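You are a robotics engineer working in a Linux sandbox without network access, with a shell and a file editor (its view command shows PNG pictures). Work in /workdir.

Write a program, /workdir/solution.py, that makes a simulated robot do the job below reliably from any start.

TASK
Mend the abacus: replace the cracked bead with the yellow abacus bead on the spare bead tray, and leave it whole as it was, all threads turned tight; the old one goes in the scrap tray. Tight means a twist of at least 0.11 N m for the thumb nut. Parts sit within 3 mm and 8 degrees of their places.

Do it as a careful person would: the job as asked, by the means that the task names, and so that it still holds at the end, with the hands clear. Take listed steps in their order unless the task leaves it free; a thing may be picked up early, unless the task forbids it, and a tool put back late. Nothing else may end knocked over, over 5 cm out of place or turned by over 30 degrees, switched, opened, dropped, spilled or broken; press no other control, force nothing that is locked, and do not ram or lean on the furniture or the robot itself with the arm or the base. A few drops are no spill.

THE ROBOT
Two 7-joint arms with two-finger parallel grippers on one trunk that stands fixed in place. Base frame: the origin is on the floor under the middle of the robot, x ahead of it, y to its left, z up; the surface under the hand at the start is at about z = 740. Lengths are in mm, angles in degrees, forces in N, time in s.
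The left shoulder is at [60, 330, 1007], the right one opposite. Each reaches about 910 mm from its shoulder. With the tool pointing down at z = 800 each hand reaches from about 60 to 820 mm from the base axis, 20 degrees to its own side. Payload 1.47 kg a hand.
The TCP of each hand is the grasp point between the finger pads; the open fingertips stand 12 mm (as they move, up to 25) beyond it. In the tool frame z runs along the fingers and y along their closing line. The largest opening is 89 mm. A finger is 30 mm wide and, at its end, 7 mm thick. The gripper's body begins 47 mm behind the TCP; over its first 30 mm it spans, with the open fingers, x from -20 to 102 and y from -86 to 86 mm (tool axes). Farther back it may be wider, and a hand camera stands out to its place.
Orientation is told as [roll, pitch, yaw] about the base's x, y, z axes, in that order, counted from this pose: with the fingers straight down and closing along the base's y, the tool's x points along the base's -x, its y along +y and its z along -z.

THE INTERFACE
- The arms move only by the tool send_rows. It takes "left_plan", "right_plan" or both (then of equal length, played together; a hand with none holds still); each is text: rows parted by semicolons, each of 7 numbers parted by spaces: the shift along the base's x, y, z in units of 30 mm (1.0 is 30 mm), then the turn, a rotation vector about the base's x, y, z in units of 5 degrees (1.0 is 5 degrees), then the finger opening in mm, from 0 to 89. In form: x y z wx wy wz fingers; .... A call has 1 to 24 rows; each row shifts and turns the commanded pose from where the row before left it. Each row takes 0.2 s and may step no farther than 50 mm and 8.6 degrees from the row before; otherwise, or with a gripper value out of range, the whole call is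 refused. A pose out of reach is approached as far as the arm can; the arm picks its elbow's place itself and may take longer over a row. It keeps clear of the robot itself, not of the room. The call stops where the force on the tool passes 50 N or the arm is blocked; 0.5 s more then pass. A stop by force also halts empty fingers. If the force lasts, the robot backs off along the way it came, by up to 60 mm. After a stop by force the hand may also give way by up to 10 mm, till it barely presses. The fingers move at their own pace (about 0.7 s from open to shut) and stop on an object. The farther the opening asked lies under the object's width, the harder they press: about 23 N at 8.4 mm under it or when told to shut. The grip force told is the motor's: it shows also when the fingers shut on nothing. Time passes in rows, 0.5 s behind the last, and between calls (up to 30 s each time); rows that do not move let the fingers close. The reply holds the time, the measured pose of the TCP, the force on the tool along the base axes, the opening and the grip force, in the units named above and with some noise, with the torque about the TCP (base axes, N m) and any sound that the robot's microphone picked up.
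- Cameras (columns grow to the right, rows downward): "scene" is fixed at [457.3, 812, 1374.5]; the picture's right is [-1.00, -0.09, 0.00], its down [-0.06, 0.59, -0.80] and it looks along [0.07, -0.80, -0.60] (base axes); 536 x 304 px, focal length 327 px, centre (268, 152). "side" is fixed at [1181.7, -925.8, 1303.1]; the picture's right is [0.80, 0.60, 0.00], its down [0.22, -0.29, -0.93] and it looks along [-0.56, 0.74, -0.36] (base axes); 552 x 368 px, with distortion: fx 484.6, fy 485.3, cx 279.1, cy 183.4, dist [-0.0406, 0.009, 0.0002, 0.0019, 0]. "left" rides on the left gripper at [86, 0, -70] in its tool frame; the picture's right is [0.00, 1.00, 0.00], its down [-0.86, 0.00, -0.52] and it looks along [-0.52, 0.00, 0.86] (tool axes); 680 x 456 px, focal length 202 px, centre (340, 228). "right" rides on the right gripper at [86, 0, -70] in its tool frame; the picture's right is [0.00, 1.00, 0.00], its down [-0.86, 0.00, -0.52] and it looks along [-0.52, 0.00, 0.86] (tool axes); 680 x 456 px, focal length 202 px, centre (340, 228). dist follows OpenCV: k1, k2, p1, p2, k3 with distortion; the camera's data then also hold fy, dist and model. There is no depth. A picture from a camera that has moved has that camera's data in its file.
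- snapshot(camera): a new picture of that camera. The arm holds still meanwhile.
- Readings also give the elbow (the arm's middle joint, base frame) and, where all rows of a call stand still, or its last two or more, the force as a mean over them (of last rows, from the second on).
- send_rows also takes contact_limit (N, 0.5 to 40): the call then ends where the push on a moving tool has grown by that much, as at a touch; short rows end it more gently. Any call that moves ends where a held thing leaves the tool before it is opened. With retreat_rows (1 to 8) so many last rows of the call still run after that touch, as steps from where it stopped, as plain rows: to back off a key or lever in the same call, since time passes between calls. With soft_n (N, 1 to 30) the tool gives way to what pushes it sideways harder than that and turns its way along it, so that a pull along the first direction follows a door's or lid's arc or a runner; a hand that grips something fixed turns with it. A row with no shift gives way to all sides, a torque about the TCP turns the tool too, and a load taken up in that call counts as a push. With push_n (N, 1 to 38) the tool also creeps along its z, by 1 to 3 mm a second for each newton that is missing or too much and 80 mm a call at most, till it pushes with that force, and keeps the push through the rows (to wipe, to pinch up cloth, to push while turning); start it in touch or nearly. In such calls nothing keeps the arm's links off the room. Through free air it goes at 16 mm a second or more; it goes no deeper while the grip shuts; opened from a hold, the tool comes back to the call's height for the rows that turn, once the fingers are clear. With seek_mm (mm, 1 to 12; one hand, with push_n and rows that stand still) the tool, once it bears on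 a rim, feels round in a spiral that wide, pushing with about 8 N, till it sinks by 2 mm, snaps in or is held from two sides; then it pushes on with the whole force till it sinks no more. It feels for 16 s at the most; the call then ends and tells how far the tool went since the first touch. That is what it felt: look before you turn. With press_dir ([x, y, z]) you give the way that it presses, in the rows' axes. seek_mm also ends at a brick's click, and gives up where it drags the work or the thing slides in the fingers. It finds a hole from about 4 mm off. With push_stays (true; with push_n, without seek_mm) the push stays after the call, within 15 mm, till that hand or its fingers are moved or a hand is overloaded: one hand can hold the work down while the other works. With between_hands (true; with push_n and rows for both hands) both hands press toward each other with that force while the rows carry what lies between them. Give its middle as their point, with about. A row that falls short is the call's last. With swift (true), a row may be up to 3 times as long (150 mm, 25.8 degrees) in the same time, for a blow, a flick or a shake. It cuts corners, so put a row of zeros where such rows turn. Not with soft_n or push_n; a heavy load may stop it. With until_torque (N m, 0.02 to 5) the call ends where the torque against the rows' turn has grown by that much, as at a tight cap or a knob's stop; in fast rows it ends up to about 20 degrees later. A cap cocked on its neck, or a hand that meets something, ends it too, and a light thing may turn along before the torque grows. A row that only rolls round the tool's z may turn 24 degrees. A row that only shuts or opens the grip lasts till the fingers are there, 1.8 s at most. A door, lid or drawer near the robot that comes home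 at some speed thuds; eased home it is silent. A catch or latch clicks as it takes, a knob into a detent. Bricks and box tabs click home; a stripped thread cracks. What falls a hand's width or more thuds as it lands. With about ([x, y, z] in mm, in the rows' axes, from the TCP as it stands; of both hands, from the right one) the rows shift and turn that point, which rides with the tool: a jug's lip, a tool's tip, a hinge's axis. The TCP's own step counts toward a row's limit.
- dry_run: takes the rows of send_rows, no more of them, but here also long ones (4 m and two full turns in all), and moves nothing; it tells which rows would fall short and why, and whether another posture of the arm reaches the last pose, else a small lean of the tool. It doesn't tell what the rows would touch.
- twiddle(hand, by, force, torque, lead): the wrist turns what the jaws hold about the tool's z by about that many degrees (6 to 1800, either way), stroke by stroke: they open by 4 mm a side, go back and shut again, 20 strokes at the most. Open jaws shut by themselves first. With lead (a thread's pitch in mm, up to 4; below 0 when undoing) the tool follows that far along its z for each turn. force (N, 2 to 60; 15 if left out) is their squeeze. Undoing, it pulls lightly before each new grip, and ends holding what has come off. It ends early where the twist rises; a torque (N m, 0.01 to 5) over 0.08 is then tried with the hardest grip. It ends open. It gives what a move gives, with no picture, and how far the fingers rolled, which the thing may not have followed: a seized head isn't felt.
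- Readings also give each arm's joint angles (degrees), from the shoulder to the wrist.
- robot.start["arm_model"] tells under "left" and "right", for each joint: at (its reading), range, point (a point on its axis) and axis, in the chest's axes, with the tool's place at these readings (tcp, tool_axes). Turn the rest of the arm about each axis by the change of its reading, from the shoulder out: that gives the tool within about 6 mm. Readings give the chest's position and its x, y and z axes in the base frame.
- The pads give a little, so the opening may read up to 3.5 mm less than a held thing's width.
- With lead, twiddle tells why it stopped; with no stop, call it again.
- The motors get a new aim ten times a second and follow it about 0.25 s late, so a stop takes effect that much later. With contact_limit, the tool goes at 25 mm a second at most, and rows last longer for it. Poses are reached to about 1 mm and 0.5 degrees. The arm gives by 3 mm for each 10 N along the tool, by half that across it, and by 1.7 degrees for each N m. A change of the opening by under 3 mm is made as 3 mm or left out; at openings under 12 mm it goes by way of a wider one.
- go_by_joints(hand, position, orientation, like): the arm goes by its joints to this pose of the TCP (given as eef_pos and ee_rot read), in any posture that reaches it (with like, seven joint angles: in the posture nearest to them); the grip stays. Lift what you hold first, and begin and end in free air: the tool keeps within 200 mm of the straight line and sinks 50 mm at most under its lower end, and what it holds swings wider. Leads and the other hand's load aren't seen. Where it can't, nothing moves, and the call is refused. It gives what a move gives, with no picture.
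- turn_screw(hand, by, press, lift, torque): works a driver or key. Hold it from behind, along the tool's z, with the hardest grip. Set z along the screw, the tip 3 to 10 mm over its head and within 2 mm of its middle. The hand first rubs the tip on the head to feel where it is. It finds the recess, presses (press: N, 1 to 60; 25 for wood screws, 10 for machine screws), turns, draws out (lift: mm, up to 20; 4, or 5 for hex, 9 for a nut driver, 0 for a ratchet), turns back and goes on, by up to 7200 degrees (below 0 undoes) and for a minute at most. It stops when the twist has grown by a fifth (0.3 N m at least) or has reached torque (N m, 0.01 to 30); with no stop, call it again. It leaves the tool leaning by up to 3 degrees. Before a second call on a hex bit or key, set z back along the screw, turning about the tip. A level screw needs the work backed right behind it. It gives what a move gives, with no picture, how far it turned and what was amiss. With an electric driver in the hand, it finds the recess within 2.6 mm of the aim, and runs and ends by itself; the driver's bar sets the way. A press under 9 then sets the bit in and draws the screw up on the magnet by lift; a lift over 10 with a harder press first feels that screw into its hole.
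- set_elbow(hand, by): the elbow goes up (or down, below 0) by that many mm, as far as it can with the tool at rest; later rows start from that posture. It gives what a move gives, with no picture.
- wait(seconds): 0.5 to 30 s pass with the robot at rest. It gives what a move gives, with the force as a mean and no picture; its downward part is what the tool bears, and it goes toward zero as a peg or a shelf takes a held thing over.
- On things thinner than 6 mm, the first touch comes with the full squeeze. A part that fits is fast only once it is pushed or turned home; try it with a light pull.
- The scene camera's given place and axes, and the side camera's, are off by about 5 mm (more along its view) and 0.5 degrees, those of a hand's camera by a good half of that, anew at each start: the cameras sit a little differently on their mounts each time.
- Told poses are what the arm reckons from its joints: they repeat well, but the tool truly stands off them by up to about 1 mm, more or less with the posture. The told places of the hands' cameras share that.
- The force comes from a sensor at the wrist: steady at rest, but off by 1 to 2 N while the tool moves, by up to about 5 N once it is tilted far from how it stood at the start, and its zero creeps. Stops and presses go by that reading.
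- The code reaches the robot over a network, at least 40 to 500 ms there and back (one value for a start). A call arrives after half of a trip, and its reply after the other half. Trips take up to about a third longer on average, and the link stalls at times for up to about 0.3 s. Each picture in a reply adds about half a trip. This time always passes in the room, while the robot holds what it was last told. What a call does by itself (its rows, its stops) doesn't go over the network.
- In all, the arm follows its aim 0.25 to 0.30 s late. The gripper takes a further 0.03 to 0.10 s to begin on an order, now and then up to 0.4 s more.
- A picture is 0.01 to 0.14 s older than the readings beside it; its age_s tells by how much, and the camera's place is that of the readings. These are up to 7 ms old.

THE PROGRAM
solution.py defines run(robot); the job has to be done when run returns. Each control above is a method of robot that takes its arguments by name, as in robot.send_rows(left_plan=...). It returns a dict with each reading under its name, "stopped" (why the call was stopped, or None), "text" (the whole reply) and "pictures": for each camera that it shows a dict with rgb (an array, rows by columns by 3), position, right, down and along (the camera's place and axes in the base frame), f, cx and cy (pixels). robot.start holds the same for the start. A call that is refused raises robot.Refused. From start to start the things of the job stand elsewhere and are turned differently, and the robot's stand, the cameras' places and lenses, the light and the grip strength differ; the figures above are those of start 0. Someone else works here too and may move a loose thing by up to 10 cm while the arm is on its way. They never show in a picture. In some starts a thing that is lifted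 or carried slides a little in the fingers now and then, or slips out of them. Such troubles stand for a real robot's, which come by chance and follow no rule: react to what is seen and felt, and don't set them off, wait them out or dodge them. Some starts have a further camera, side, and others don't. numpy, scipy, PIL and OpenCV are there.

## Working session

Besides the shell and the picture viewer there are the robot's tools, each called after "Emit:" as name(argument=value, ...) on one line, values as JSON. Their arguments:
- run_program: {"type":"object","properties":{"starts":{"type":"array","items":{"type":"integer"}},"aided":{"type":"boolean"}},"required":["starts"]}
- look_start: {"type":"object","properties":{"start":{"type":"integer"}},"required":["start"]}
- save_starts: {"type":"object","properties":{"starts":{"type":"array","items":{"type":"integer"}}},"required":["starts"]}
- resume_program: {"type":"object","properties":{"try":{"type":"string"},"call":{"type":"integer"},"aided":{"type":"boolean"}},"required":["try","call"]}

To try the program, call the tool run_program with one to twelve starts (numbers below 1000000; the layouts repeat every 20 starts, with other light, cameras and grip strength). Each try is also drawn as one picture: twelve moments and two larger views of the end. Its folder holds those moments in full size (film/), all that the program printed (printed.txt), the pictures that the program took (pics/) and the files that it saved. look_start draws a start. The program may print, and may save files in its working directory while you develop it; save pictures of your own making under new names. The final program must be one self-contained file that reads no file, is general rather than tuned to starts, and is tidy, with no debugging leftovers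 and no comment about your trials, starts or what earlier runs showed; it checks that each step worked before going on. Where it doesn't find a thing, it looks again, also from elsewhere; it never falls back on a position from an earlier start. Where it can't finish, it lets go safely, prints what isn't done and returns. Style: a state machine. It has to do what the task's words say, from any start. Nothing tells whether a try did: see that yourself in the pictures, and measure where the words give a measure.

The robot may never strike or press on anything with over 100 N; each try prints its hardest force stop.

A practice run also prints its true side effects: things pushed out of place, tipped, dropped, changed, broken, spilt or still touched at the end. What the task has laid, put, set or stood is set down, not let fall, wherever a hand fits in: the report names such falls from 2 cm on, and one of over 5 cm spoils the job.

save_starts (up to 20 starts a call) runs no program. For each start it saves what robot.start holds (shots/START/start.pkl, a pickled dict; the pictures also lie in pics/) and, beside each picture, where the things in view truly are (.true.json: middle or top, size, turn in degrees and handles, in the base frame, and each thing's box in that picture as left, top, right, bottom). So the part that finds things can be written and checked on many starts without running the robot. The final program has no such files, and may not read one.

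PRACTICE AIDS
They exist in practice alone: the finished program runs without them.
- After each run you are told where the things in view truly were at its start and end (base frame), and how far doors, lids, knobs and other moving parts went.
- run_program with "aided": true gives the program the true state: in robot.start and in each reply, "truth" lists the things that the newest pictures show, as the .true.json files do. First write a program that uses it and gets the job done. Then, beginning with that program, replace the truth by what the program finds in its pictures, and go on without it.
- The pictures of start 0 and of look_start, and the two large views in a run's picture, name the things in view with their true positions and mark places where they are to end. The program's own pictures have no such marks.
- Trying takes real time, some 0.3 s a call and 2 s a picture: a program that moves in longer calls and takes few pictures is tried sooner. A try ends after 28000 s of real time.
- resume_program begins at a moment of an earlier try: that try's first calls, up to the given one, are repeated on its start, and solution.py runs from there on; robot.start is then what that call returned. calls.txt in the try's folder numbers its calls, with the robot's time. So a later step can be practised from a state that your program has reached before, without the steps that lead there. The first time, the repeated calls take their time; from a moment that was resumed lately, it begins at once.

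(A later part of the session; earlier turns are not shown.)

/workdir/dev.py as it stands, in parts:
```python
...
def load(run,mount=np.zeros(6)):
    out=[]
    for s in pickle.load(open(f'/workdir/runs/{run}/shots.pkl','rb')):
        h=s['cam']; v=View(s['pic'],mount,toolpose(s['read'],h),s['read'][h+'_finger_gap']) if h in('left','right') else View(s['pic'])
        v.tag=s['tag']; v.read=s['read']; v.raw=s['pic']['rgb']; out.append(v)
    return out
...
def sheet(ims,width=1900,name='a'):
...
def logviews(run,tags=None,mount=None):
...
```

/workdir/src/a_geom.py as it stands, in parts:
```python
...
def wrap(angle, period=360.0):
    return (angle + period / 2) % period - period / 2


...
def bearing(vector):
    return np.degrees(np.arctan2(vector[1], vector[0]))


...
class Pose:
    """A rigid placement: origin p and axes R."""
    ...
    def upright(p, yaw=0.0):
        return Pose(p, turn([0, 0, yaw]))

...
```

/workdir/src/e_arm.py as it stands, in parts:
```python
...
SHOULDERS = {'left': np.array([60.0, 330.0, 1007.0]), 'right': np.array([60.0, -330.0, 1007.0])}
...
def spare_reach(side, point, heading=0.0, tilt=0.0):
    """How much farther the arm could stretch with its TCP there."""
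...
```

View /workdir/start0/pics/000_scene.png

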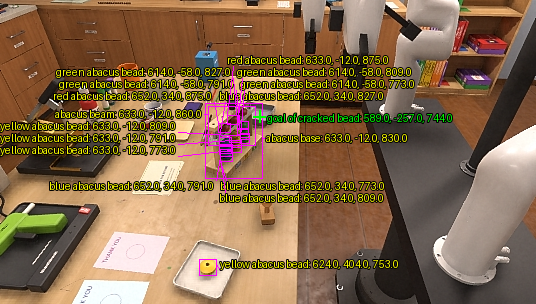

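```bash
cd /workdir && cat e7.py | head -150; cat m1.py; cat shots/0/pics/000_scene.true.json | head -c 5000; ls shots/0 shots/0/pics runs/010_start21 runs/010_start21/pics
```

```text
def run(robot):
    b=Bot(robot); h='left'; print('wall',time.time())
    def frame():
        T=b.last['truth']; ab=[t for t in T if t['name']=='abacus base'][0]
        print('truth',ab['centre'],ab['yaw'])
        return np.array(ab['centre'])*[1,1,0],ab['yaw']+90
    c,yaw=frame()
    f=np.array([np.cos(np.radians(yaw)),np.sin(np.radians(yaw)),0]); l=np.array([-f[1],f[0],0])
    W=lambda u,v,z: c+u*l+v*f+[0,0,z]
    Z=lambda p,z: np.array([p[0],p[1],z],float)
    b.move('right',[330,-430,1050])
    ad=b.armdir(h,c)
    r=b.call('dry_run',left_plan='20 0 0 0 0 0 89'); print({k:v for k,v in r.items() if k!='truth'})
    r=b.call('dry_run',left_plan='1 0 0 0 0 0 89'); print({k:v for k,v in r.items() if k!='truth'})
    b.move(h,Z(b.pose(h)[0],1080))
    r=b.call('go_by_joints',hand=h,position=W(0,0,1060).tolist(),orientation=[0,0,wrap(ad+180)],like=[-ad,20,0,90,0,70,0]); b.sync(h); b.show(h,'gbj'); print(r['text'][-300:])
    b.snap(h,'cal0')
    b.move(h,W(0,-30,990),yaw,0); b.snap(h,'cal1')
    b.move(h,W(0,0,980),ad-150,0,grip=42); b.snap(h,'cal2')
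    b.move(h,W(0,0,940),step=5,contact_limit=4); b.show(h)
    def roll(deg,dz,per,**k):
        n=int(np.ceil(abs(deg)/per)); h0=b.ht(h)[0]
        r=b.call('send_rows',left_plan=';'.join(['0 0 %f 0 0 %f %g'%(dz/n/30,deg/n/5,b.grip[h])]*n),**k)
        p,R=b.cmd[h]; b.cmd[h]=(p+[0,0,dz],Rot.from_euler('z',deg,degrees=True).as_matrix()@R)
        if r['stopped']: b.sync(h)
        return b.ht(h)[0]-h0
    b.still(h,grip=0); b.show(h,'grip')
    for i in range(4): roll(5,0,2.5); b.show(h,'undo5')
    tot=20+roll(280,0,23.9); b.show(h,'undo flat')
    for i in range(10):
        b.still(h,grip=38); z=b.pose(h)[0][2]; roll(-300,0,23.9); b.show(h,' back'); b.still(h,grip=0)
        tot+=roll(300,0.83,23.9); b.show(h,'undo %d'%tot)
        if i>=3:
            p=b.cmd[h][0]; r=b.move(h,p+[0,0,16],step=1.5,contact_limit=2.5); b.show(h,' pull')
            if not r['stopped']: break
            b.move(h,p)
    b.snap(h,'off'); c,_=frame(); print(b.wall)
    b.move(h,Z(b.cmd[h][0],968)); b.snap(h,'off2')
    r=b.move(h,Z(b.cmd[h][0],938),step=1.5,contact_limit=3); b.show(h,'set on')
    tot=0
    for i in range(12):
        tot+=roll(-300,0,23.9 if i<5 else 12.5,push_n=3,until_torque=0.06); b.sync(h); b.show(h,'do %d'%tot)
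        if b.last['stopped']: break
        b.still(h,grip=38); roll(300,0,23.9); b.still(h,grip=0)
    for i in range(14):
        tot+=roll(-2,0,2); b.show(h,'tight %d'%tot)
        if abs(b.last[h+'_wrist_torque'][2])>0.2: break
    b.still(h,grip=45); b.move(h,Z(b.pose(h)[0],985),yaw if abs(yaw-b.ht(h)[0])<30 else None); b.snap(h,'end'); frame(); print(b.wall); print('wall',time.time())
    b.save()
import pickle,numpy as np
from scipy.optimize import least_squares
from scipy.spatial.transform import Rotation as Rot
S=pickle.load(open('runs/003_start0/shots.pkl','rb'))
pic={s['tag']:s['pic'] for s in S}
yaw=np.radians(-22); f=np.array([np.cos(yaw),np.sin(yaw),0]); l=np.array([-f[1],f[0],0]); c=np.array([633,-12,0.])
W=lambda u,v,z: c+u*l+v*f+[0,0,z]
def cam(p,x):
    R=np.stack([p['right'],p['down'],p['along']],1); 
    return np.array(p['position'])+R@x[:3], R@Rot.from_rotvec(x[3:6],degrees=True).as_matrix()
def proj(p,x,P):
    o,R=cam(p,x); q=(P-o)@R
    return np.array([p['cx']+p['f']*q[0]/q[2],p['cy']+p['f']*q[1]/q[2]])
B=lambda X,Y:np.array([510-X/5,330-Y/5]); A=lambda X,Y:np.array([510-X/5,300-Y/5])
def obs(g):
    zt,zb,hl,hw,uh,ur=g
    return [('t45',B(163,530),(110,-14,866)),('t45',B(1543,533),(-110,-14,866)),('t45',B(168,598),(110,-14,854)),('t45',B(1538,601),(-110,-14,854)),
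 ('t45',B(163,1197),(110,-40,764)),('t45',B(1537,1207),(-110,-40,764)),('t45',B(181,1300),(110,-40,740)),('t45',B(1520,1305),(-110,-40,740)),
 ('t45',B(110,243),(hl,-hw,zt)),('t45',B(1594,240),(-hl,-hw,zt)),('t45',B(119,323),(hl,-hw,zb)),('t45',B(1588,324),(-hl,-hw,zb)),
 ('top965',A(85,364),(hl,-hw,zt)),('top965',A(1626,379),(-hl,-hw,zt)),('top965',A(152,210),(hl,hw,zt)),('top965',A(1556,224),(-hl,hw,zt)),
 ('top965',A(243,488),(110,-14,866)),('top965',A(1468,501),(-110,-14,866)),('top965',A(422,745),(110,-40,764)),('top965',A(1282,757),(-110,-40,764)),
 ('top965',A(222,287),(uh,0,zt)),('top965',A(1485,300),(-uh,0,zt)),('top965',A(516,289),(ur,0,zt)),('top965',A(1190,297),(-ur,0,zt))]
def res(x):
    return np.concatenate([proj(pic[t],x[:6],W(*P))-px for t,px,P in obs(x[6:])]+[x[:3]/10,x[3:6]/1])
r=least_squares(res,np.r_[np.zeros(6),910,898,110,14,95,50]); print(r.x.round(2)); print(r.fun.round(1))
x=r.x[:6]
def back(t,px,v=0):
    p=pic[t]; o,R=cam(p,x); d=R@np.array([(px[0]-p['cx'])/p['f'],(px[1]-p['cy'])/p['f'],1])
    s=(v-(o-c)@f)/(d@f); P=o+s*d
    return np.round([(P-c)@l,(P-c)@f,P[2]],1)
for n,X,Y,v in [('nut head L',757,120,0),('nut head R',938,120,0),('top',848,57,-12),('head bot',848,163,-12),('head bot side',760,155,0),('neck L',795,200,0),('neck R',903,200,0),('rod L',831,360,0),('rod R',866,360,0),('rodL',833,630,0),('rodR',863,630,0),
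  ('sleeve',243,340,0),('sleeve',313,340,0),('sleeve',1385,340,0),('sleeve',1458,340,0),('post',260,610,0),('post',370,610,0),('bead',745,450,0),('bead',953,450,0),('beadband top',848,458,-18),('beadband bot',848,502,-18),('bead top',800,400,0),('bead top',897,400,0)]:
    print(n,back('t45',B(X,Y),v))
def backz(t,px,z):
    p=pic[t]; o,R=cam(p,x); d=R@np.array([(px[0]-p['cx'])/p['f'],(px[1]-p['cy'])/p['f'],1])
    s=(z-o[2])/d[2]; P=o+s*d
    return np.round([(P-c)@l,(P-c)@f,P[2]],1)
for n,X,Y in [('h',192,287),('h',252,287),('h',488,289),('h',543,289),('h',1161,297),('h',1217,297),('h',1454,300),('h',1516,300)]: print(n,backz('top965',A(X,Y),r.x[6]))
{"time_s": 0.0, "things": [{"name": "abacus base", "centre": [633.0, -12.0, 830.0], "size": [220.0, 80.0, 181.0], "yaw": -112.0, "tilt": 0, "foot_top_z": [740.0, 921.0], "box": [205, 103, 262, 178]}, {"name": "blue abacus bead", "centre": [652.0, 34.0, 773.0], "size": [36.0, 34.0, 18.0], "yaw": -112.0, "tilt": 0, "foot_top_z": [764.0, 782.0], "box": [220, 153, 232, 161]}, {"name": "blue abacus bead", "centre": [652.0, 34.0, 791.0], "size": [36.0, 34.0, 18.0], "yaw": -112.0, "tilt": 0, "foot_top_z": [782.0, 800.0], "box": [220, 149, 232, 156]}, {"name": "blue abacus bead", "centre": [652.0, 34.0, 809.0], "size": [36.0, 34.0, 18.0], "yaw": -112.0, "tilt": 0, "foot_top_z": [800.0, 818.0], "box": [219, 144, 232, 151]}, {"name": "blue abacus bead", "centre": [652.0, 34.0, 827.0], "size": [36.0, 34.0, 18.0], "yaw": -112.0, "tilt": 0, "foot_top_z": [818.0, 836.0], "box": [219, 137, 231, 146]}, {"name": "yellow abacus bead", "centre": [633.0, -12.0, 773.0], "size": [36.0, 34.0, 18.0], "yaw": -112.0, "tilt": 0, "foot_top_z": [764.0, 782.0], "box": [231, 145, 241, 152]}, {"name": "yellow abacus bead", "centre": [633.0, -12.0, 791.0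], "size": [36.0, 34.0, 18.0], "yaw": -112.0, "tilt": 0, "foot_top_z": [782.0, 800.0], "box": [231, 140, 241, 147]}, {"name": "yellow abacus bead", "centre": [633.0, -12.0, 809.0], "size": [36.0, 34.0, 18.0], "yaw": -112.0, "tilt": 0, "foot_top_z": [800.0, 818.0], "box": [229, 135, 240, 142]}, {"name": "yellow abacus bead", "centre": [624.0, 404.0, 753.0], "size": [36.0, 34.0, 18.0], "yaw": -104.0, "tilt": 0, "foot_top_z": [744.0, 762.0], "box": [199, 259, 216, 275]}, {"name": "green abacus bead", "centre": [614.0, -58.0, 773.0], "size": [36.0, 34.0, 18.0], "yaw": -112.0, "tilt": 0, "foot_top_z": [764.0, 782.0], "box": [240, 137, 249, 143]}, {"name": "green abacus bead", "centre": [614.0, -58.0, 791.0], "size": [36.0, 34.0, 18.0], "yaw": -112.0, "tilt": 0, "foot_top_z": [782.0, 800.0], "box": [240, 133, 249, 139]}, {"name": "green abacus bead", "centre": [614.0, -58.0, 809.0], "size": [36.0, 34.0, 18.0], "yaw": -112.0, "tilt": 0, "foot_top_z": [800.0, 818.0], "box": [237, 128, 248, 134]}, {"name": "green abacus bead", "centre": [614.0, -58.0, 827.0], "size": [36.0, 34.0, 18.0], "yaw": -112.0, "tilt": 0, "foot_top_z": [818.0, 836.0], "box": [237, 121, 248, 129]}, {"name": "abacus beam", "centre": [633.0, -12.0, 860.0], "size": [220.0, 28.0, 12.0], "yaw": -112.0, "tilt": 0, "foot_top_z": [854.0, 866.0], "box": [208, 106, 255, 145]}, {"name": "red abacus bead", "centre": [652.0, 34.0, 875.0], "size": [36.0, 34.0, 18.0], "yaw": -112.0, "tilt": 0, "foot_top_z": [866.0, 884.0], "box": [218, 123, 230, 132]}, {"name": "red abacus bead", "centre": [633.0, -12.0, 875.0], "size": [36.0, 34.0, 18.0], "yaw": -112.0, "tilt": 0, "foot_top_z": [866.0, 884.0], "box": [227, 115, 239, 124]}]}runs/010_start21:
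calls.txt
film
film.png
log.pkl
pics
printed.txt
solution.py

runs/010_start21/pics:
000_left.json
000_left.png
000_right.json
000_right.png
000_scene.json
000_scene.png
000_side.json
000_side.png
007_left.json
007_left.png
010_left.json
010_left.png
012_left.json
012_left.png
015_left.json
015_left.png
017_left.json
017_left.png
021_left.json
021_left.png
024_left.json
024_left.png
026_left.json
026_left.png
028_left.json
028_left.png

shots/0:
pics
start.pkl

shots/0/pics:
000_left.json
000_left.png
000_left.true.json
000_right.json
000_right.png
000_right.true.json
000_scene.json
000_scene.png
000_scene.true.json
000_side.json
000_side.png
000_side.true.json
```

```bash
cd /workdir && cat t6.py; cat t5.py | head -60; cat summ.py | head -30; python3 -c "
import json,glob
for s in range(20):
    T=[t for f in glob.glob(f'shots/{s}/pics/*.true.json') for t in json.load(open(f))['things']]
    names={}
    for t in T: names.setdefault(t['name'],[]).append(t)
    ab=names['abacus base'][0]
    sp=[t for t in names.get('yellow abacus bead',[]) if t['centre'][2]<760]
    print(s,ab['centre'][:2],ab['yaw']+90, sp[0]['centre'] if sp else None, [n for n in names if 'abacus' not in n])
"
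```

```text
from dev import *
for run in('009_start16','009_start17'):
    V=load(run); pose=truth_abacus(V[0].read); bare=FULL[:-2]
    r=calibrate(V[:3]+V[:1],FULL,pose); m,pose=r; print(m,pose.p)
    for v in (V[0],V[1],V[2],V[-1]):
        v.mount=m; p=capture([v],bare,truth_abacus(v.read),8,3); p,s=fit([v],bare,p,(5,5,2,.1,.1,3))
        o=[]
        for z in np.arange(-1,7,.5):
            e=Edges(v,nut_shape(170+z),p,2); o.append(e.nearest(np.zeros(len(e.points)),1.)[1].mean())
        print(v.tag,p.p,'%.1f %.2f'%(p.yaw,s),'rise',np.arange(-1,7,.5)[np.argmax(o)],np.array(o))
def tray(w,l,h,r=9,taper=0):
    ring=lambda w,l,z:np.vstack([circle(r,0,z,16)+[x,y,0] for x in(r-w/2,w/2-r) for y in(r-l/2,l/2-r)])
    return [Solid(np.vstack([ring(w-taper,l-taper,0),ring(w,l,h)]),'any')]
from scipy.optimize import minimize
ims=[]
for s,xy in((21,(615,-265)),(26,(640,-160)),(28,(540,-265))):
    V=logviews(f'010_start{s}',['map','cal']); best=None
    for v in V: v.mount=V[-1].mount
    S=tray(120,120,25); V2=V[4:6]
    c=[fit(V2,S,capture(V2,S,Pose.upright([*xy,740],y),15,10),(5,5,0,0,0,5)) for y in range(0,90,15)]
    p,q=max(c,key=lambda a:a[1]); print(p.p,p.yaw,q)
    V3=V[:6]
    def sc(x):
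        S=tray(*x); pp=fit(V2,S,p,(5,5,0,0,0,5))[0]
        return -sum((lambda e:e.nearest(np.zeros(len(e.points)),1.)[1].sum() if len(e.points) else 0)(Edges(v,S,pp,2)) for v in V3)
    print(sorted((round(sc((w,w,h))),w,h) for w in(112,114,116,118,120,122,124) for h in(22,26,30,34,38))[:4])
    ims+=[overlay(v,[(S,p)],3) for v in V[2:6]]
sheet(ims)
from dev import *
g=Grid((250,850),(-450,800),3.0)
ims=[]
for s in (21,24,25,26,29):
    V=logviews(f'010_start{s}',['map']); v=V[1]
    px=v.project(g.points(740)); im=sample(v.rgb,px); lg=np.log(im+6)
    ok=v.inside(px)&(np.linalg.norm(g.xy-v.camera.p[:2],axis=-1)<1.2*(v.camera.p[2]-740))
    a=lg[...,0]-lg[...,1]; b=lg[...,1]-lg[...,2]; L=lg.mean(-1)
    wood=ok&(a>.05)&(a<.35)&(b>.15)&(b<.55)&(im[...,1]>70)
    a0,b0=np.median(a[wood]),np.median(b[wood]); print(s,a0,b0,np.median(im[wood],0),np.percentile(a[wood]-a0,[5,95]),np.percentile(b[wood]-b0,[5,95]))
    sm=cv2.GaussianBlur(lg,(0,0),.8); gr=np.sqrt((cv2.Sobel(sm,cv2.CV_32F,1,0)**2+cv2.Sobel(sm,cv2.CV_32F,0,1)**2).sum(-1)/3)/8
    T=lambda x:np.ascontiguousarray(np.clip(x,0,255).astype('u1').swapaxes(0,1)[::-1,::-1])
    ims+=[T(im),T(128+(a-a0)*800),T(128+(b-b0)*500),T(gr*3000)]
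sheet(ims)
import json,glob,pickle
for s in range(20):
    T={}
    for f in glob.glob(f'shots/{s}/pics/*.true.json'):
        for t in json.load(open(f))['things']:
            T[(t['name'],tuple(t['centre']))]=t
    d=pickle.load(open(f'shots/{s}/start.pkl','rb'))
    print('=====',s,list(d['pictures']),d['left_eef_pos'],d['right_eef_pos'],d['chest position'], d['left_ee_rot'], d['right_ee_rot'], [ (p['f'],p['rgb'].shape) for p in d['pictures'].values()])
    from collections import defaultdict
    G=defaultdict(list)
    for (n,c),t in sorted(T.items()):
        G[(n,c[0],c[1],tuple(t['size']),t['yaw'])].append(c[2])
    for k,v in G.items(): print('  ',k,v)
0 [633.0, -12.0] -22.0 [624.0, 404.0, 753.0] []
1 [586.0, 15.0] 27.0 [644.0, 393.0, 753.0] []
2 [570.0, -96.0] -40.0 [617.0, 203.0, 753.0] []
3 [720.0, 97.0] -3.0 [593.0, 382.0, 753.0] []
4 [548.0, 178.0] -17.0 [491.0, 375.0, 753.0] []
5 [647.0, 54.0] -34.0 [691.0, 388.0, 753.0] []
6 [647.0, 189.0] -20.0 [623.0, 431.0, 753.0] []
7 [545.0, -53.0] -67.0 [585.0, 300.0, 753.0] []
8 [573.0, 40.0] -28.0 [576.0, 379.0, 753.0] []
9 [543.0, 162.0] 13.0 [522.0, 423.0, 753.0] []
10 [492.0, -8.0] -11.0 [487.0, 381.0, 753.0] []
11 [607.0, 80.0] 7.0 [466.0, 400.0, 753.0] []
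12 [593.0, -35.0] -20.0 [575.0, 329.0, 753.0] []
13 [627.0, -65.0] 28.0 [700.0, 299.0, 753.0] []
14 [405.0, -131.0] 41.0 [497.0, 243.0, 753.0] []
15 [626.0, -78.0] -14.0 [653.0, 146.0, 753.0] []
16 [438.0, -2.0] 21.0 [461.0, 339.0, 753.0] []
17 [495.0, -50.0] -29.0 [523.0, 264.0, 753.0] []
18 [439.0, -134.0] 33.0 [444.0, 282.0, 753.0] []
19 [469.0, -36.0] -5.0 [555.0, 351.0, 753.0] []
```

```bash
cd /workdir && python3 -c "
from dev import *
ims=[]
for s in (21,26):
    V=logviews(f'010_start{s}',['first','map'])
    ims+=[v.raw for v in V[:5]]
    ims.append(cv2.imread(f'runs/010_start{s}/pics/000_scene.png')[...,::-1])
sheet(ims,2040)
"
```

```text
(no output)
```

View /workdir/v/a.png

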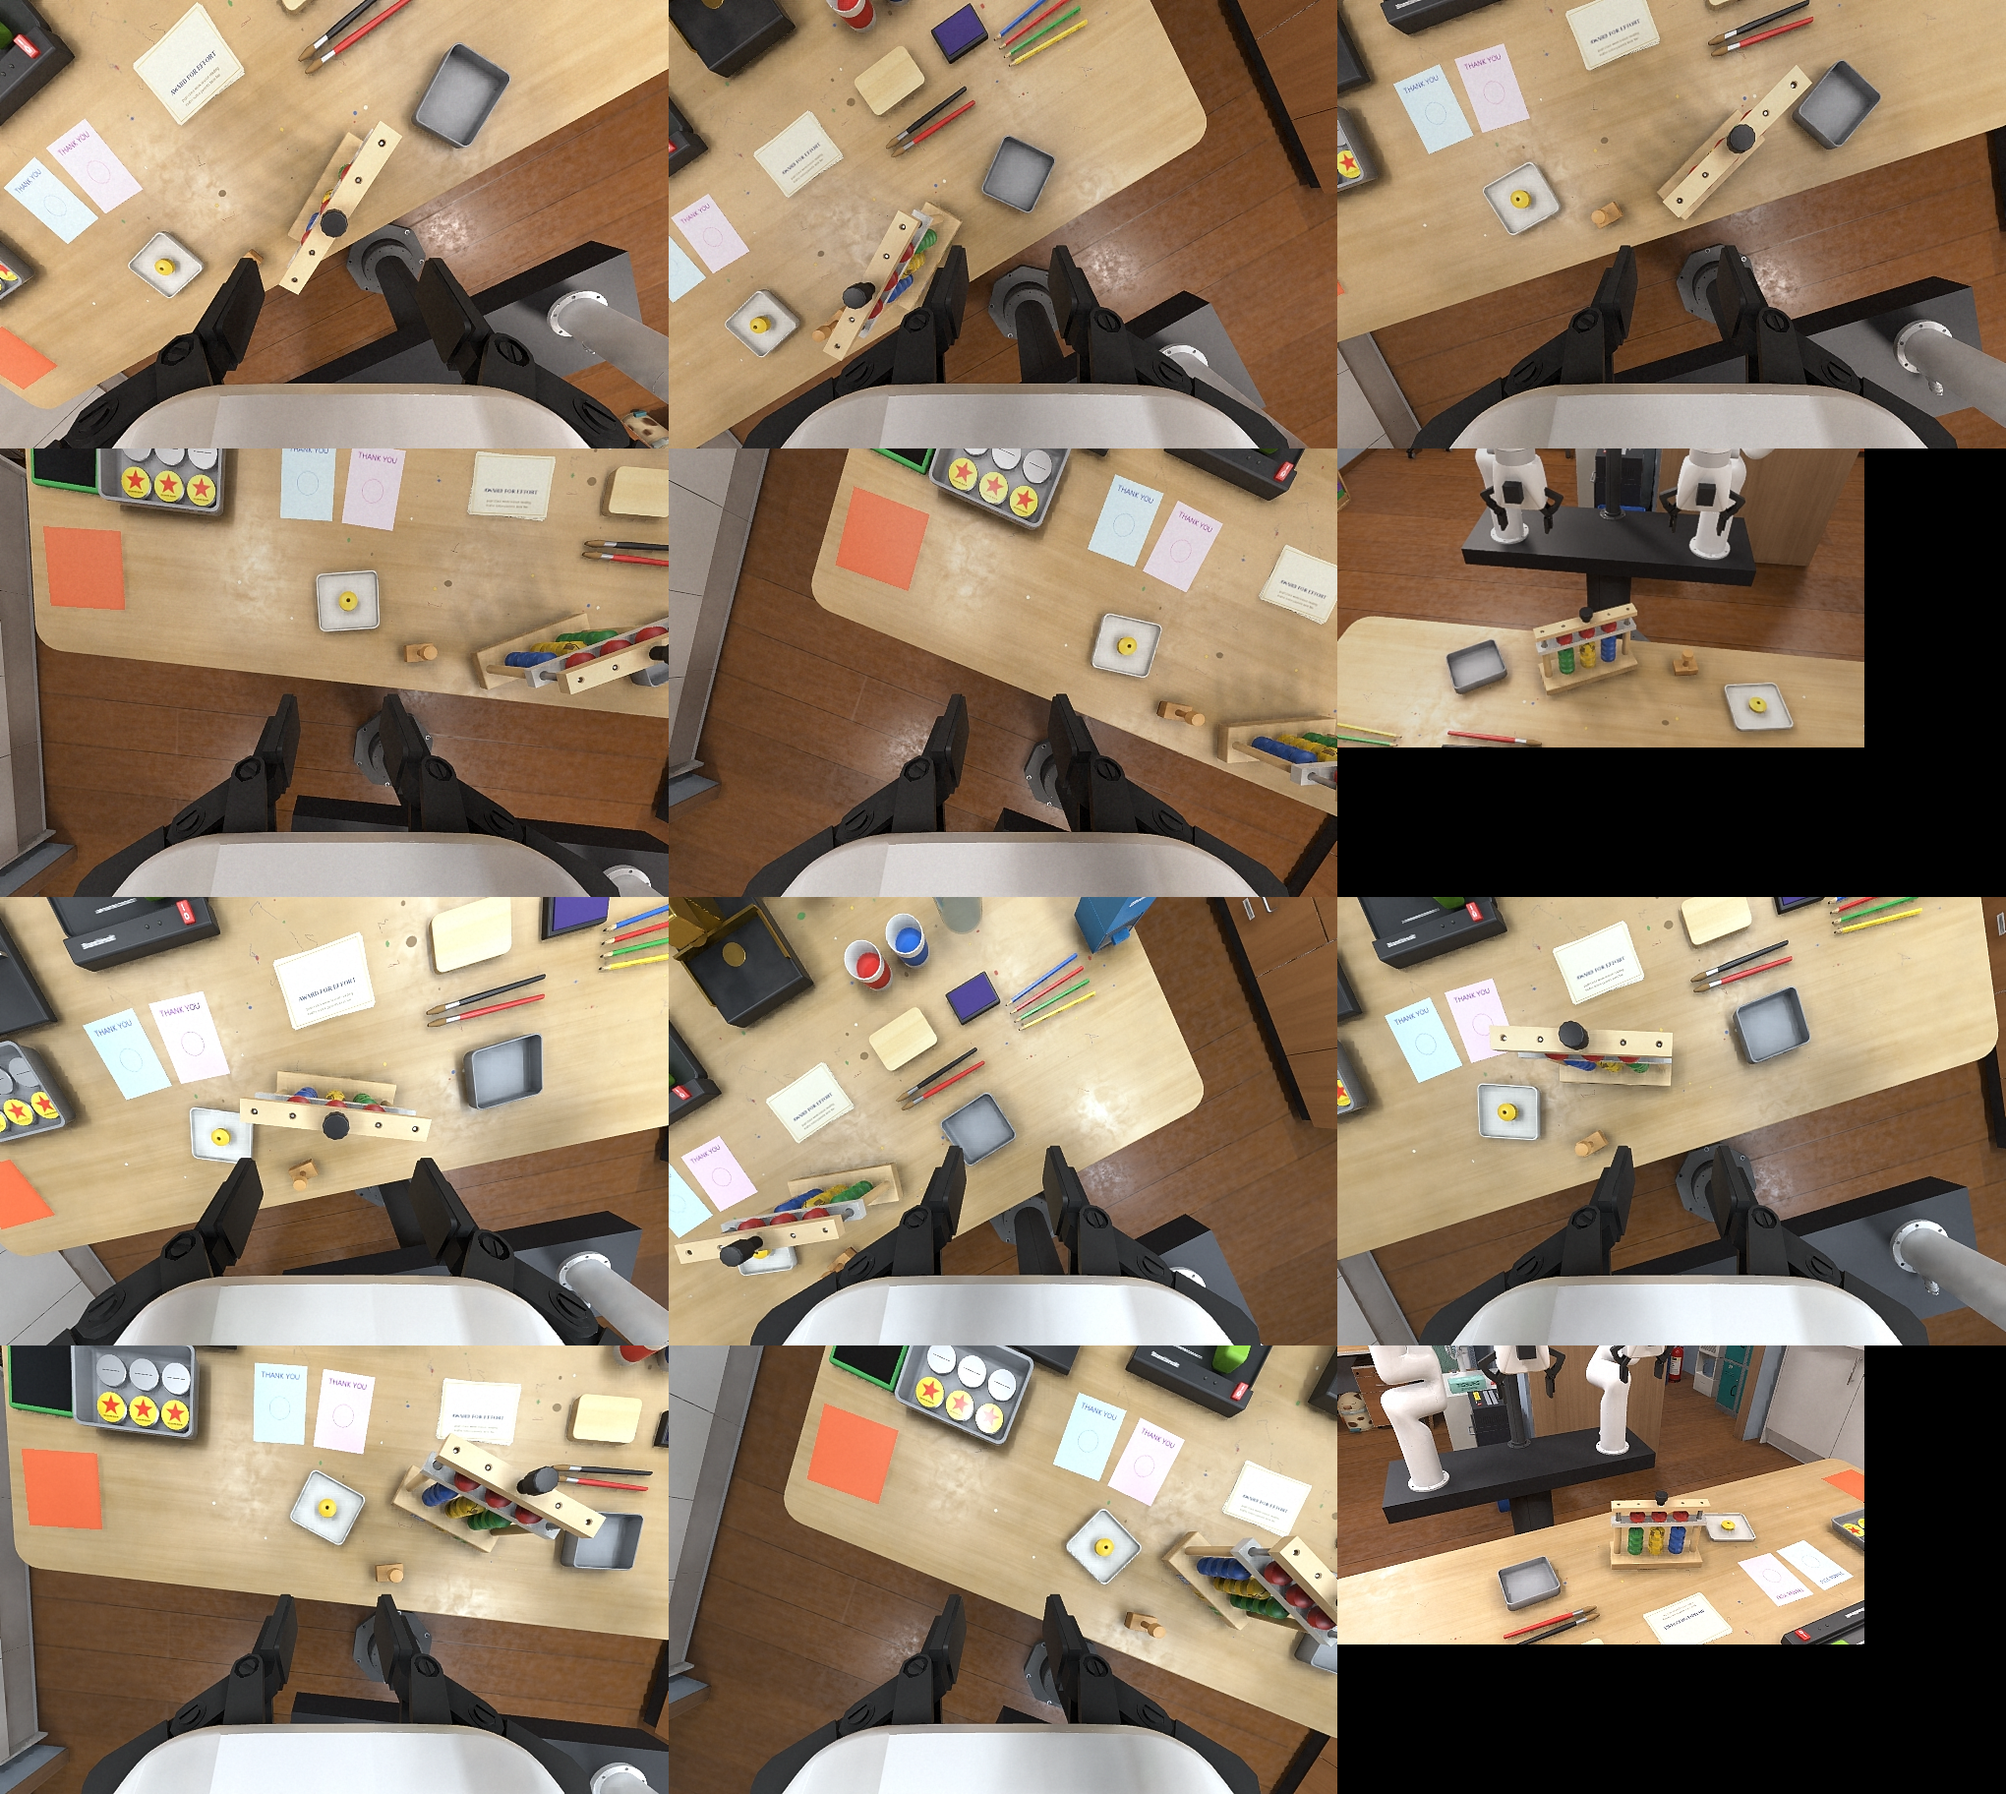

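```bash
cd /workdir && grep -v "^{" runs/009_start17/printed.txt | cut -c1-175 | head -70; grep "tight\|do " runs/009_start16/printed.txt | grep -v undo | cut -c1-175
```

```text
wall 1798834551.1167095
truth [495.0, -50.0, 830.0] -119.0
gbj t 6.6 w2 p [494.8, -50.4, 1059.7] hd -40.9 tilt 0.0 F [-0.2, 0.3, -0.3] T [-0.04, -0.04, -0.01] gap 88.7 0.1 j [40.4, 20.9, 1.1, 74.7, -0.4, 84.5, 0.5] stop 
, -0.1]
right_wrist_torque: [-0.01, 0.06, 0.01]
right_finger_gap: 88.7
right_finger_force: 0.1
right_joint angles: [48.5, -59.6, -40.8, 133.4, -34.6, 97.2, -160.1]
right_elbow: [-67.8, -526.9, 1189.9]
chest position: [-0.0, 0.1, 1006.9]
chest axes: [[1.0, 0.0, 0.0], [0.0, 1.0, 0.0], [0.0, 0.0, 1.0]]
 t 14.9 w1 p [494.2, -49.9, 939.6] hd -191.4 tilt -0.1 F [-0.4, 0.0, -0.4] T [0.0, -0.06, 0.01] gap 41.9 0.1 j [26.6, 22.7, 17.6, 92.9, -7.5, 65.6, -145.4] stop 
grip t 16.1 w5 p [494.3, -50.2, 940.0] hd -191.4 tilt -0.1 F [-0.5, -0.5, -0.1] T [0.08, -0.08, -0.04] gap 27.6 27.9 j [26.6, 22.6, 17.6, 92.9, -7.5, 65.5, -145.4] stop 
undo5 t 17.1 w7 p [494.3, -50.2, 940.0] hd -186.6 tilt -0.1 F [-0.4, -0.1, -0.1] T [0.05, -0.08, -0.01] gap 27.6 28.0 j [27.1, 22.6, 17.0, 92.9, -7.2, 65.6, -140.7] stop 
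undo5 t 18.1 w8 p [494.3, -50.2, 940.0] hd -181.4 tilt -0.1 F [0.1, -0.2, -0.1] T [0.01, -0.02, -0.01] gap 27.6 27.4 j [27.7, 22.5, 16.3, 92.9, -6.9, 65.6, -135.7] stop 
undo5 t 19.1 w7 p [494.3, -50.2, 940.0] hd -176.6 tilt -0.1 F [-0.3, -0.4, -0.1] T [0.03, -0.04, -0.01] gap 27.6 28.2 j [28.2, 22.5, 15.7, 92.8, -6.7, 65.6, -131.1] stop 
undo5 t 20.1 w6 p [494.3, -50.3, 940.0] hd -171.3 tilt -0.1 F [-0.3, 0.2, 0.2] T [-0.04, -0.07, 0.0] gap 27.6 28.0 j [28.7, 22.5, 15.0, 92.8, -6.4, 65.6, -126.0] stop 
undo flat t 23.2 w24 p [494.4, -49.8, 940.8] hd 108.9 tilt -0.1 F [-0.4, -0.3, 2.9] T [0.09, -0.03, 0.0] gap 27.6 28.0 j [60.3, 23.2, -23.0, 92.9, 9.7, 65.8, 143.8] stop 
 back t 27.4 w2 p [493.8, -49.6, 939.6] hd -191.8 tilt -0.2 F [-0.4, -0.4, -0.1] T [0.06, -0.07, 0.01] gap 38.1 0.1 j [24.3, 22.7, 20.3, 93.2, -8.7, 65.4, -145.1] stop 
undo 600 t 31.6 w24 p [494.0, -49.4, 940.4] hd 108.7 tilt -0.3 F [-1.3, 0.0, 0.7] T [-0.01, -0.08, 0.02] gap 27.6 28.1 j [60.4, 23.0, -23.2, 93.3, 9.9, 65.4, 143.4] stop 
 back t 35.7 w2 p [493.8, -49.9, 940.3] hd -191.6 tilt -0.3 F [-0.7, 0.1, 0.0] T [-0.01, -0.11, 0.0] gap 38.1 0.0 j [24.7, 22.7, 20.0, 93.1, -8.5, 65.5, -144.9] stop 
undo 900 t 40.6 w29 p [494.1, -49.4, 941.5] hd 108.5 tilt -0.2 F [0.3, -0.6, -1.8] T [-0.01, 0.0, 0.03] gap 27.6 27.9 j [60.6, 23.1, -23.5, 93.0, 9.9, 65.8, 143.2] stop 
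 back t 45.5 w2 p [494.8, -49.4, 943.1] hd -191.8 tilt -0.2 F [0.4, -0.1, 0.0] T [0.0, 0.02, 0.01] gap 38.1 0.1 j [25.0, 22.8, 19.6, 92.5, -8.6, 66.2, -145.1] stop 
undo 1200 t 49.7 w24 p [493.9, -49.5, 942.6] hd 108.6 tilt -0.1 F [-1.2, -0.1, -1.7] T [0.0, -0.09, 0.02] gap 27.6 28.0 j [61.1, 23.0, -23.9, 92.9, 9.8, 65.9, 143.5] stop 
 back t 53.9 w2 p [494.1, -49.3, 943.3] hd -191.6 tilt -0.2 F [-0.4, 0.1, -0.1] T [0.0, -0.07, 0.01] gap 38.1 0.0 j [25.6, 22.3, 18.8, 92.9, -7.9, 65.8, -145.3] stop 
undo 1500 t 58.2 w22 p [494.2, -49.8, 944.3] hd 108.6 tilt -0.3 F [-0.4, -0.2, -0.5] T [0.06, -0.05, -0.01] gap 27.6 28.4 j [60.8, 22.9, -23.7, 92.8, 10.0, 66.1, 143.4] stop 
STOP stopped in row 3 (left hand): the force on the tool changed by as much as was asked; the commanded p
 pull t 59.4 w8 p [493.9, -49.7, 944.3] hd 108.5 tilt -0.3 F [-1.2, 0.2, -0.9] T [0.04, -0.02, 0.01] gap 27.6 27.9 j [60.7, 22.9, -23.6, 92.8, 9.9, 66.1, 143.3] stop stopped i
 back t 64.3 w2 p [494.5, -49.5, 943.8] hd -191.6 tilt -0.3 F [-0.4, 0.5, -0.1] T [-0.06, -0.07, 0.01] gap 38.1 0.0 j [25.1, 22.5, 19.4, 92.7, -8.3, 66.0, -145.1] stop 
undo 1800 t 68.5 w28 p [493.9, -49.7, 944.4] hd 108.7 tilt -0.3 F [-0.2, -0.2, 0.1] T [0.0, 0.0, 0.01] gap 27.6 27.4 j [60.6, 22.8, -23.4, 92.9, 9.7, 66.0, 143.6] stop 
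STOP stopped in row 3 (left hand): the force on the tool changed by as much as was asked; the commanded p
 pull t 69.6 w10 p [493.8, -49.6, 944.4] hd 108.5 tilt -0.3 F [-0.8, 0.1, -0.6] T [0.02, -0.04, 0.03] gap 27.6 27.6 j [60.5, 22.8, -23.3, 92.9, 9.7, 66.0, 143.5] stop stopped 
 back t 74.5 w3 p [493.9, -50.0, 943.4] hd -191.9 tilt -0.3 F [-0.4, 0.1, -0.8] T [0.0, -0.06, 0.01] gap 38.1 0.0 j [25.2, 22.5, 19.5, 92.7, -8.4, 66.0, -145.2] stop 
undo 2100 t 79.4 w38 p [493.1, -49.8, 944.7] hd 108.4 tilt -0.3 F [-0.1, -1.5, -2.4] T [0.03, -0.01, 0.01] gap 27.6 28.1 j [60.5, 22.6, -23.2, 93.1, 9.6, 66.0, 143.5] stop 
STOP stopped in row 4 (left hand): the force on the tool changed by as much as was asked; the commanded p
 pull t 80.7 w10 p [494.0, -49.0, 944.6] hd 108.5 tilt -0.1 F [0.4, 0.4, -5.5] T [0.0, -0.02, 0.02] gap 27.6 27.8 j [60.4, 22.8, -23.2, 92.8, 9.5, 66.2, 143.5] stop stopped in
 back t 87.4 w2 p [494.3, -49.5, 945.3] hd -191.9 tilt -0.2 F [-0.1, -0.1, -0.6] T [0.01, -0.03, 0.01] gap 38.1 0.1 j [24.9, 22.4, 19.6, 92.6, -8.1, 66.2, -145.5] stop 
undo 2399 t 91.7 w29 p [493.9, -49.4, 946.8] hd 108.5 tilt -0.2 F [-0.1, 0.2, -0.2] T [0.03, -0.05, 0.01] gap 27.6 27.6 j [58.6, 22.5, -21.0, 92.6, 8.6, 66.3, 144.1] stop 
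 pull t 94.4 w8 p [494.1, -49.8, 963.4] hd 108.6 tilt -0.2 F [-0.2, -0.2, -0.4] T [0.03, -0.05, 0.0] gap 27.6 27.9 j [58.5, 21.9, -21.0, 90.6, 8.2, 68.8, 144.5] stop 
truth [494.0, -49.0, 830.0] -120.0
STOP stopped in row 17 (left hand): the force on the tool changed by as much as was asked; the commanded 
set on t 99.3 w9 p [494.3, -49.7, 948.5] hd 108.6 tilt -0.1 F [-0.2, 0.5, -0.2] T [0.0, -0.04, 0.01] gap 27.6 28.2 j [58.4, 22.5, -20.7, 92.2, 8.4, 66.7, 144.3] stop stopped i
do -300 t 104.8 w50 p [494.7, -48.7, 945.0] hd -191.8 tilt -0.4 F [-0.4, 2.6, 3.2] T [-0.02, -0.04, 0.03] gap 27.6 27.8 j [20.7, 23.0, 24.7, 92.8, -10.6, 66.2, -143.8] stop 
do -600 t 115.4 w44 p [494.8, -49.1, 942.4] hd -191.6 tilt -0.3 F [-0.1, 2.6, 4.0] T [0.02, 0.02, 0.03] gap 27.6 27.8 j [17.9, 23.7, 28.1, 92.9, -12.1, 66.1, -142.7] stop 
do -901 t 126.9 w55 p [494.9, -49.2, 940.3] hd -191.7 tilt -0.1 F [0.6, 2.7, 3.7] T [0.16, -0.05, 0.03] gap 27.6 27.9 j [14.4, 25.0, 32.7, 92.6, -14.7, 66.7, -141.2] stop 
do -1201 t 136.8 w30 p [496.2, -48.8, 938.0] hd -191.5 tilt -0.3 F [2.3, 2.3, 2.5] T [-0.14, -0.13, 0.03] gap 27.3 28.3 j [12.0, 25.7, 35.6, 92.9, -16.2, 66.3, -140.1] stop 
do -1501 t 147.8 w43 p [495.4, -48.7, 935.7] hd -191.6 tilt -0.1 F [2.1, 2.4, 2.8] T [-0.09, -0.09, 0.03] gap 27.6 27.9 j [10.5, 26.4, 37.5, 93.0, -17.3, 66.5, -139.5] stop 
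do -1503 t 154.4 w9 p [494.4, -49.3, 935.2] hd 107.1 tilt -0.1 F [0.5, 0.0, 0.6] T [0.0, -0.02, 0.03] gap 27.6 27.6 j [45.9, 22.0, -5.7, 93.6, 2.3, 64.4, 146.8] stop stopped i
tight -1505 t 155.2 w6 p [494.3, -49.3, 935.2] hd 105.1 tilt -0.1 F [0.0, -0.2, 0.2] T [0.03, -0.1, 0.02] gap 27.6 28.1 j [45.6, 21.9, -5.4, 93.6, 2.2, 64.4, 144.8] stop 
tight -1507 t 156.0 w7 p [494.3, -49.3, 935.2] hd 102.8 tilt -0.1 F [0.1, 0.0, -0.1] T [-0.01, -0.02, 0.04] gap 27.6 28.3 j [45.4, 21.9, -5.0, 93.6, 2.0, 64.4, 142.6] stop 
tight -1509 t 156.8 w7 p [494.3, -49.3, 935.2] hd 101.1 tilt -0.1 F [-0.7, -0.1, -0.3] T [-0.01, -0.12, 0.04] gap 27.6 27.4 j [45.2, 21.9, -4.8, 93.6, 1.9, 64.4, 141.0] stop 
tight -1511 t 157.5 w7 p [494.2, -49.3, 935.2] hd 98.8 tilt -0.1 F [-0.4, -0.1, -0.5] T [-0.03, -0.04, 0.03] gap 27.6 28.3 j [44.9, 21.9, -4.5, 93.6, 1.8, 64.4, 138.7] stop 
tight -1513 t 158.3 w6 p [494.2, -49.3, 935.1] hd 97.0 tilt -0.1 F [0.0, 0.0, -0.2] T [-0.03, 0.01, 0.04] gap 27.6 27.9 j [44.7, 21.9, -4.2, 93.6, 1.7, 64.4, 137.0] stop 
tight -1515 t 159.1 w6 p [494.2, -49.3, 935.1] hd 94.8 tilt -0.1 F [-0.3, -0.1, -0.4] T [0.01, -0.03, 0.03] gap 27.6 28.3 j [44.4, 21.9, -3.9, 93.7, 1.6, 64.4, 134.9] stop 
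tight -1517 t 159.9 w6 p [494.1, -49.3, 935.1] hd 93.0 tilt -0.1 F [-0.2, -0.1, -0.3] T [0.05, -0.05, 0.03] gap 27.6 27.7 j [44.2, 21.9, -3.7, 93.7, 1.5, 64.4, 133.1] stop 
tight -1519 t 160.7 w6 p [494.1, -49.3, 935.1] hd 91.0 tilt -0.1 F [-0.4, 0.0, -0.7] T [0.04, -0.06, 0.04] gap 27.6 27.7 j [44.0, 21.8, -3.4, 93.7, 1.4, 64.4, 131.2] stop 
tight -1521 t 161.5 w6 p [494.1, -49.3, 935.1] hd 89.0 tilt -0.1 F [-0.3, 0.1, -0.4] T [0.01, -0.04, 0.05] gap 27.6 28.2 j [43.7, 21.8, -3.1, 93.7, 1.3, 64.4, 129.3] stop 
tight -1523 t 162.2 w6 p [494.0, -49.3, 935.1] hd 87.0 tilt -0.1 F [-0.2, 0.0, -0.7] T [0.02, -0.03, 0.06] gap 27.6 27.7 j [43.5, 21.8, -2.8, 93.7, 1.2, 64.4, 127.3] stop 
tight -1525 t 163.0 w6 p [494.0, -49.3, 935.1] hd 84.8 tilt -0.1 F [-0.5, 0.1, -0.7] T [-0.01, -0.07, 0.05] gap 27.6 28.0 j [43.2, 21.8, -2.5, 93.7, 1.1, 64.4, 125.2] stop 
tight -1527 t 163.8 w6 p [494.0, -49.3, 935.1] hd 83.1 tilt -0.1 F [-0.4, 0.1, -0.5] T [-0.01, -0.06, 0.05] gap 27.6 27.9 j [43.0, 21.8, -2.3, 93.7, 1.0, 64.4, 123.6] stop 
tight -1529 t 164.6 w7 p [493.9, -49.3, 935.1] hd 81.0 tilt -0.1 F [-0.2, 0.0, -0.4] T [0.01, -0.02, 0.07] gap 27.6 27.8 j [42.8, 21.8, -1.9, 93.7, 0.9, 64.3, 121.6] stop 
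tight -1531 t 165.3 w8 p [493.9, -49.3, 935.1] hd 79.0 tilt -0.1 F [-0.6, -0.3, -0.5] T [0.05, -0.07, 0.1] gap 27.6 28.3 j [42.5, 21.8, -1.7, 93.7, 0.8, 64.4, 119.6] stop 
truth [494.0, -48.0, 830.0] -120.0
wall 1798835396.3692718
do -300 t 108.4 w36 p [437.0, -1.0, 949.6] hd -191.8 tilt 0.1 F [-0.3, -0.2, 1.0] T [0.0, 0.08, -0.01] gap 27.6 23.9 j [14.6, 8.0, 28.0, 111.3, -4.2, 61.9, -147.4] stop 
do -600 t 119.9 w53 p [438.1, -0.6, 949.2] hd -191.4 tilt -0.1 F [1.2, 3.3, 3.5] T [0.14, -0.1, 0.0] gap 27.6 24.1 j [13.9, 8.2, 28.9, 111.2, -5.0, 61.8, -146.5] stop 
do -900 t 130.3 w36 p [438.2, -1.7, 946.2] hd -191.8 tilt -0.1 F [2.5, 0.1, 2.3] T [0.2, -0.05, -0.02] gap 28.1 24.0 j [13.3, 8.4, 29.5, 111.5, -5.0, 61.2, -146.8] stop 
do -1200 t 140.4 w34 p [436.9, -1.5, 945.3] hd -191.4 tilt -0.1 F [-0.9, 1.1, 2.7] T [-0.02, 0.03, 0.02] gap 27.6 24.2 j [12.8, 8.4, 30.1, 111.8, -5.1, 61.1, -146.3] stop 
do -1500 t 150.9 w38 p [436.7, -1.1, 943.2] hd -191.6 tilt -0.3 F [-1.7, 1.3, 4.7] T [0.03, 0.07, 0.01] gap 27.6 23.9 j [12.2, 8.4, 30.7, 112.2, -5.2, 60.5, -146.4] stop 
do -1801 t 162.8 w46 p [437.0, -1.2, 940.9] hd -191.5 tilt -0.2 F [-0.4, 0.9, 3.2] T [-0.04, 0.02, 0.01] gap 27.6 24.1 j [12.0, 8.5, 30.8, 112.5, -5.2, 60.1, -146.4] stop 
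do -2101 t 174.3 w46 p [437.6, -1.5, 939.7] hd -191.6 tilt -0.1 F [2.1, 1.1, 3.1] T [0.08, -0.1, 0.0] gap 27.6 23.5 j [11.9, 9.0, 31.1, 112.1, -5.8, 60.4, -146.1] stop 
do -2401 t 185.2 w44 p [437.8, -1.6, 937.5] hd -191.7 tilt -0.1 F [2.4, 1.2, 3.0] T [0.03, -0.11, 0.0] gap 27.6 23.9 j [11.7, 9.1, 31.3, 112.4, -5.8, 60.1, -146.1] stop 
do -2508 t 193.3 w22 p [436.8, -0.9, 936.0] hd 2.2 tilt -0.2 F [1.5, 0.1, 0.5] T [-0.09, -0.03, -0.03] gap 27.6 23.9 j [24.5, 8.1, 17.6, 112.8, -2.6, 59.6, 45.4] stop stopped 
tight -2510 t 194.2 w7 p [436.9, -0.8, 935.9] hd 0.3 tilt -0.2 F [0.9, 0.6, 0.9] T [0.06, 0.03, 0.05] gap 27.6 24.1 j [24.4, 8.1, 17.7, 112.8, -2.6, 59.5, 43.5] stop 
tight -2512 t 195.1 w8 p [436.9, -0.8, 935.9] hd -1.6 tilt -0.2 F [0.8, 0.1, 0.3] T [-0.03, 0.03, -0.03] gap 27.6 24.0 j [24.2, 8.1, 17.8, 112.8, -2.7, 59.6, 41.6] stop 
tight -2514 t 196.0 w8 p [436.9, -0.7, 935.9] hd -3.7 tilt -0.2 F [0.2, 0.8, 0.6] T [-0.23, -0.01, 0.13] gap 27.6 24.0 j [24.1, 8.1, 17.9, 112.8, -2.7, 59.6, 39.6] stop 
tight -2516 t 196.9 w8 p [436.9, -0.7, 935.9] hd -5.7 tilt -0.2 F [0.1, 1.0, 0.4] T [-0.16, -0.01, 0.17] gap 27.6 23.6 j [24.0, 8.1, 18.0, 112.8, -2.7, 59.6, 37.6] stop 
tight -2518 t 197.8 w7 p [436.9, -0.7, 935.9] hd -7.6 tilt -0.2 F [-0.3, 1.0, 0.8] T [-0.01, -0.02, 0.2] gap 27.6 24.0 j [23.9, 8.1, 18.2, 112.8, -2.7, 59.6, 35.7] stop 
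tight -2520 t 198.6 w7 p [436.9, -0.6, 935.9] hd -9.6 tilt -0.2 F [0.0, 0.0, 0.4] T [-0.18, -0.03, 0.21] gap 27.6 23.8 j [23.7, 8.1, 18.3, 112.8, -2.8, 59.6, 33.6] stop 
```

```bash
cd /workdir && python3 -c "
from dev import *
for s in range(20):
    T=[t for f in glob.glob(f'shots/{s}/pics/*.true.json') for t in json.load(open(f))['things']]
    ab=[t for t in T if t['name']=='abacus base'][0]; P=Pose.upright([*ab['centre'][:2],740],ab['yaw']+90)
    o=''
    for h in('left','right'):
        o+=' %s '%h[0]+' '.join('%4.0f'%spare_reach(h,P([0,y,215])) for y in(-50,0,50))+'  yel %4.0f'%spare_reach(h,P([0,0,225]),P.yaw,35)+' rel%5.0f |'%wrap(P.yaw-bearing(P.p-SHOULDERS[h]))
    print('%2d'%s,o)
"
```

```text
 0  l   17   26   32  yel  169 rel    9 | r   74   38    0  yel  126 rel  -51 |
 1  l   37   78  117  yel  151 rel   58 | r   66   63   56  yel  207 rel   -6 |
 2  l   27   29   27  yel  174 rel   -0 | r  167  126   84  yel  183 rel  -65 |
 3  l  -20   -5    7  yel  133 rel   16 | r  -60  -87 -117  yel   28 rel  -36 |
 4  l  170  172  170  yel  320 rel    0 | r   33   -9  -52  yel   53 rel  -63 |
 5  l   50   44   35  yel  187 rel   -9 | r   37   -6  -51  yel   46 rel  -67 |
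 6  l   90   86   79  yel  232 rel   -6 | r  -43  -85 -128  yel  -19 rel  -61 |
 7  l   94   73   49  yel  200 rel  -29 | r  174  129   82  yel  104 rel  -97 |
 8  l   97  100   99  yel  246 rel    1 | r  101   59   16  yel  119 rel  -64 |
 9  l  146  172  194  yel  295 rel   32 | r   30    5  -22  yel  126 rel  -33 |
10  l  115  138  157  yel  268 rel   27 | r  180  147  112  yel  242 rel  -48 |
11  l   63   89  112  yel  212 rel   32 | r   33   11  -14  yel  135 rel  -30 |
12  l   33   47   57  yel  187 rel   14 | r  116   81   45  yel  174 rel  -49 |
13  l  -39    4   46  yel   66 rel   63 | r   61   66   66  yel  211 rel    3 |
14  l   66  113  159  yel   95 rel   94 | r  262  272  278  yel  419 rel   11 |
15  l  -22   -3   14  yel  131 rel   22 | r   99   72   41  yel  185 rel  -38 |
16  l  138  179  219  yel  242 rel   62 | r  195  182  164  yel  320 rel  -20 |
17  l   99  111  119  yel  254 rel   12 | r  206  167  125  yel  230 rel  -62 |
18  l   44   91  137  yel  100 rel   84 | r  241  248  249  yel  397 rel    6 |
19  l  108  138  164  yel  253 rel   37 | r  207  179  148  yel  288 rel  -41 |
```

```bash
cd /workdir && python3 -c "
from dev import *
V=load('008_start10',np.array([-0.2,.35,.16,.24,-.26,.04]))
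print([(i,v.tag) for i,v in enumerate(V)])
ims=[]
for i in range(4,56,2):
    v=V[i]; im=cv2.resize(v.raw,None,fx=.56,fy=.56,interpolation=cv2.INTER_AREA); cv2.putText(im,'%d %s'%(i,v.tag),(3,14),0,0.5,(0,255,255),1); ims.append(im)
sheet(ims[:25],1910)
"
```

```text
[(0, 'cal0'), (1, 'cal1'), (2, 'cal2'), (3, 'cal3'), (4, 'cal4'), (5, 'nut at'), (6, 'tw0'), (7, 'tw1'), (8, 'tw2'), (9, 'nut up'), (10, 'nut low'), (11, 'nut parked'), (12, 'rail pre'), (13, 'rail at'), (14, 'rail grip'), (15, 'rail up'), (16, 'rail low'), (17, 'rail parked'), (18, 'red0 pre'), (19, 'red0 at'), (20, 'red0 grip'), (21, 'red0 up'), (22, 'red0 low'), (23, 'red0 parked'), (24, 'red+ pre'), (25, 'red+ at'), (26, 'red+ grip'), (27, 'red+ up'), (28, 'red+ low'), (29, 'red+ parked'), (30, 'red- pre'), (31, 'red- at'), (32, 'red- grip'), (33, 'red- up'), (34, 'red- low'), (35, 'red- parked'), (36, 'beam pre'), (37, 'beam at'), (38, 'beam grip'), (39, 'beam up'), (40, 'beam low'), (41, 'beam parked'), (42, 'cr pre'), (43, 'cr mid'), (44, 'cr at'), (45, ''), (46, 'cr grip'), (47, 'cr up'), (48, 'cr low'), (49, 'cr parked'), (50, 'sp pre'), (51, 'sp pre2'), (52, 'sp at'), (53, 'sp grip'), (54, 'sp up'), (55, 'sp over')]
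```

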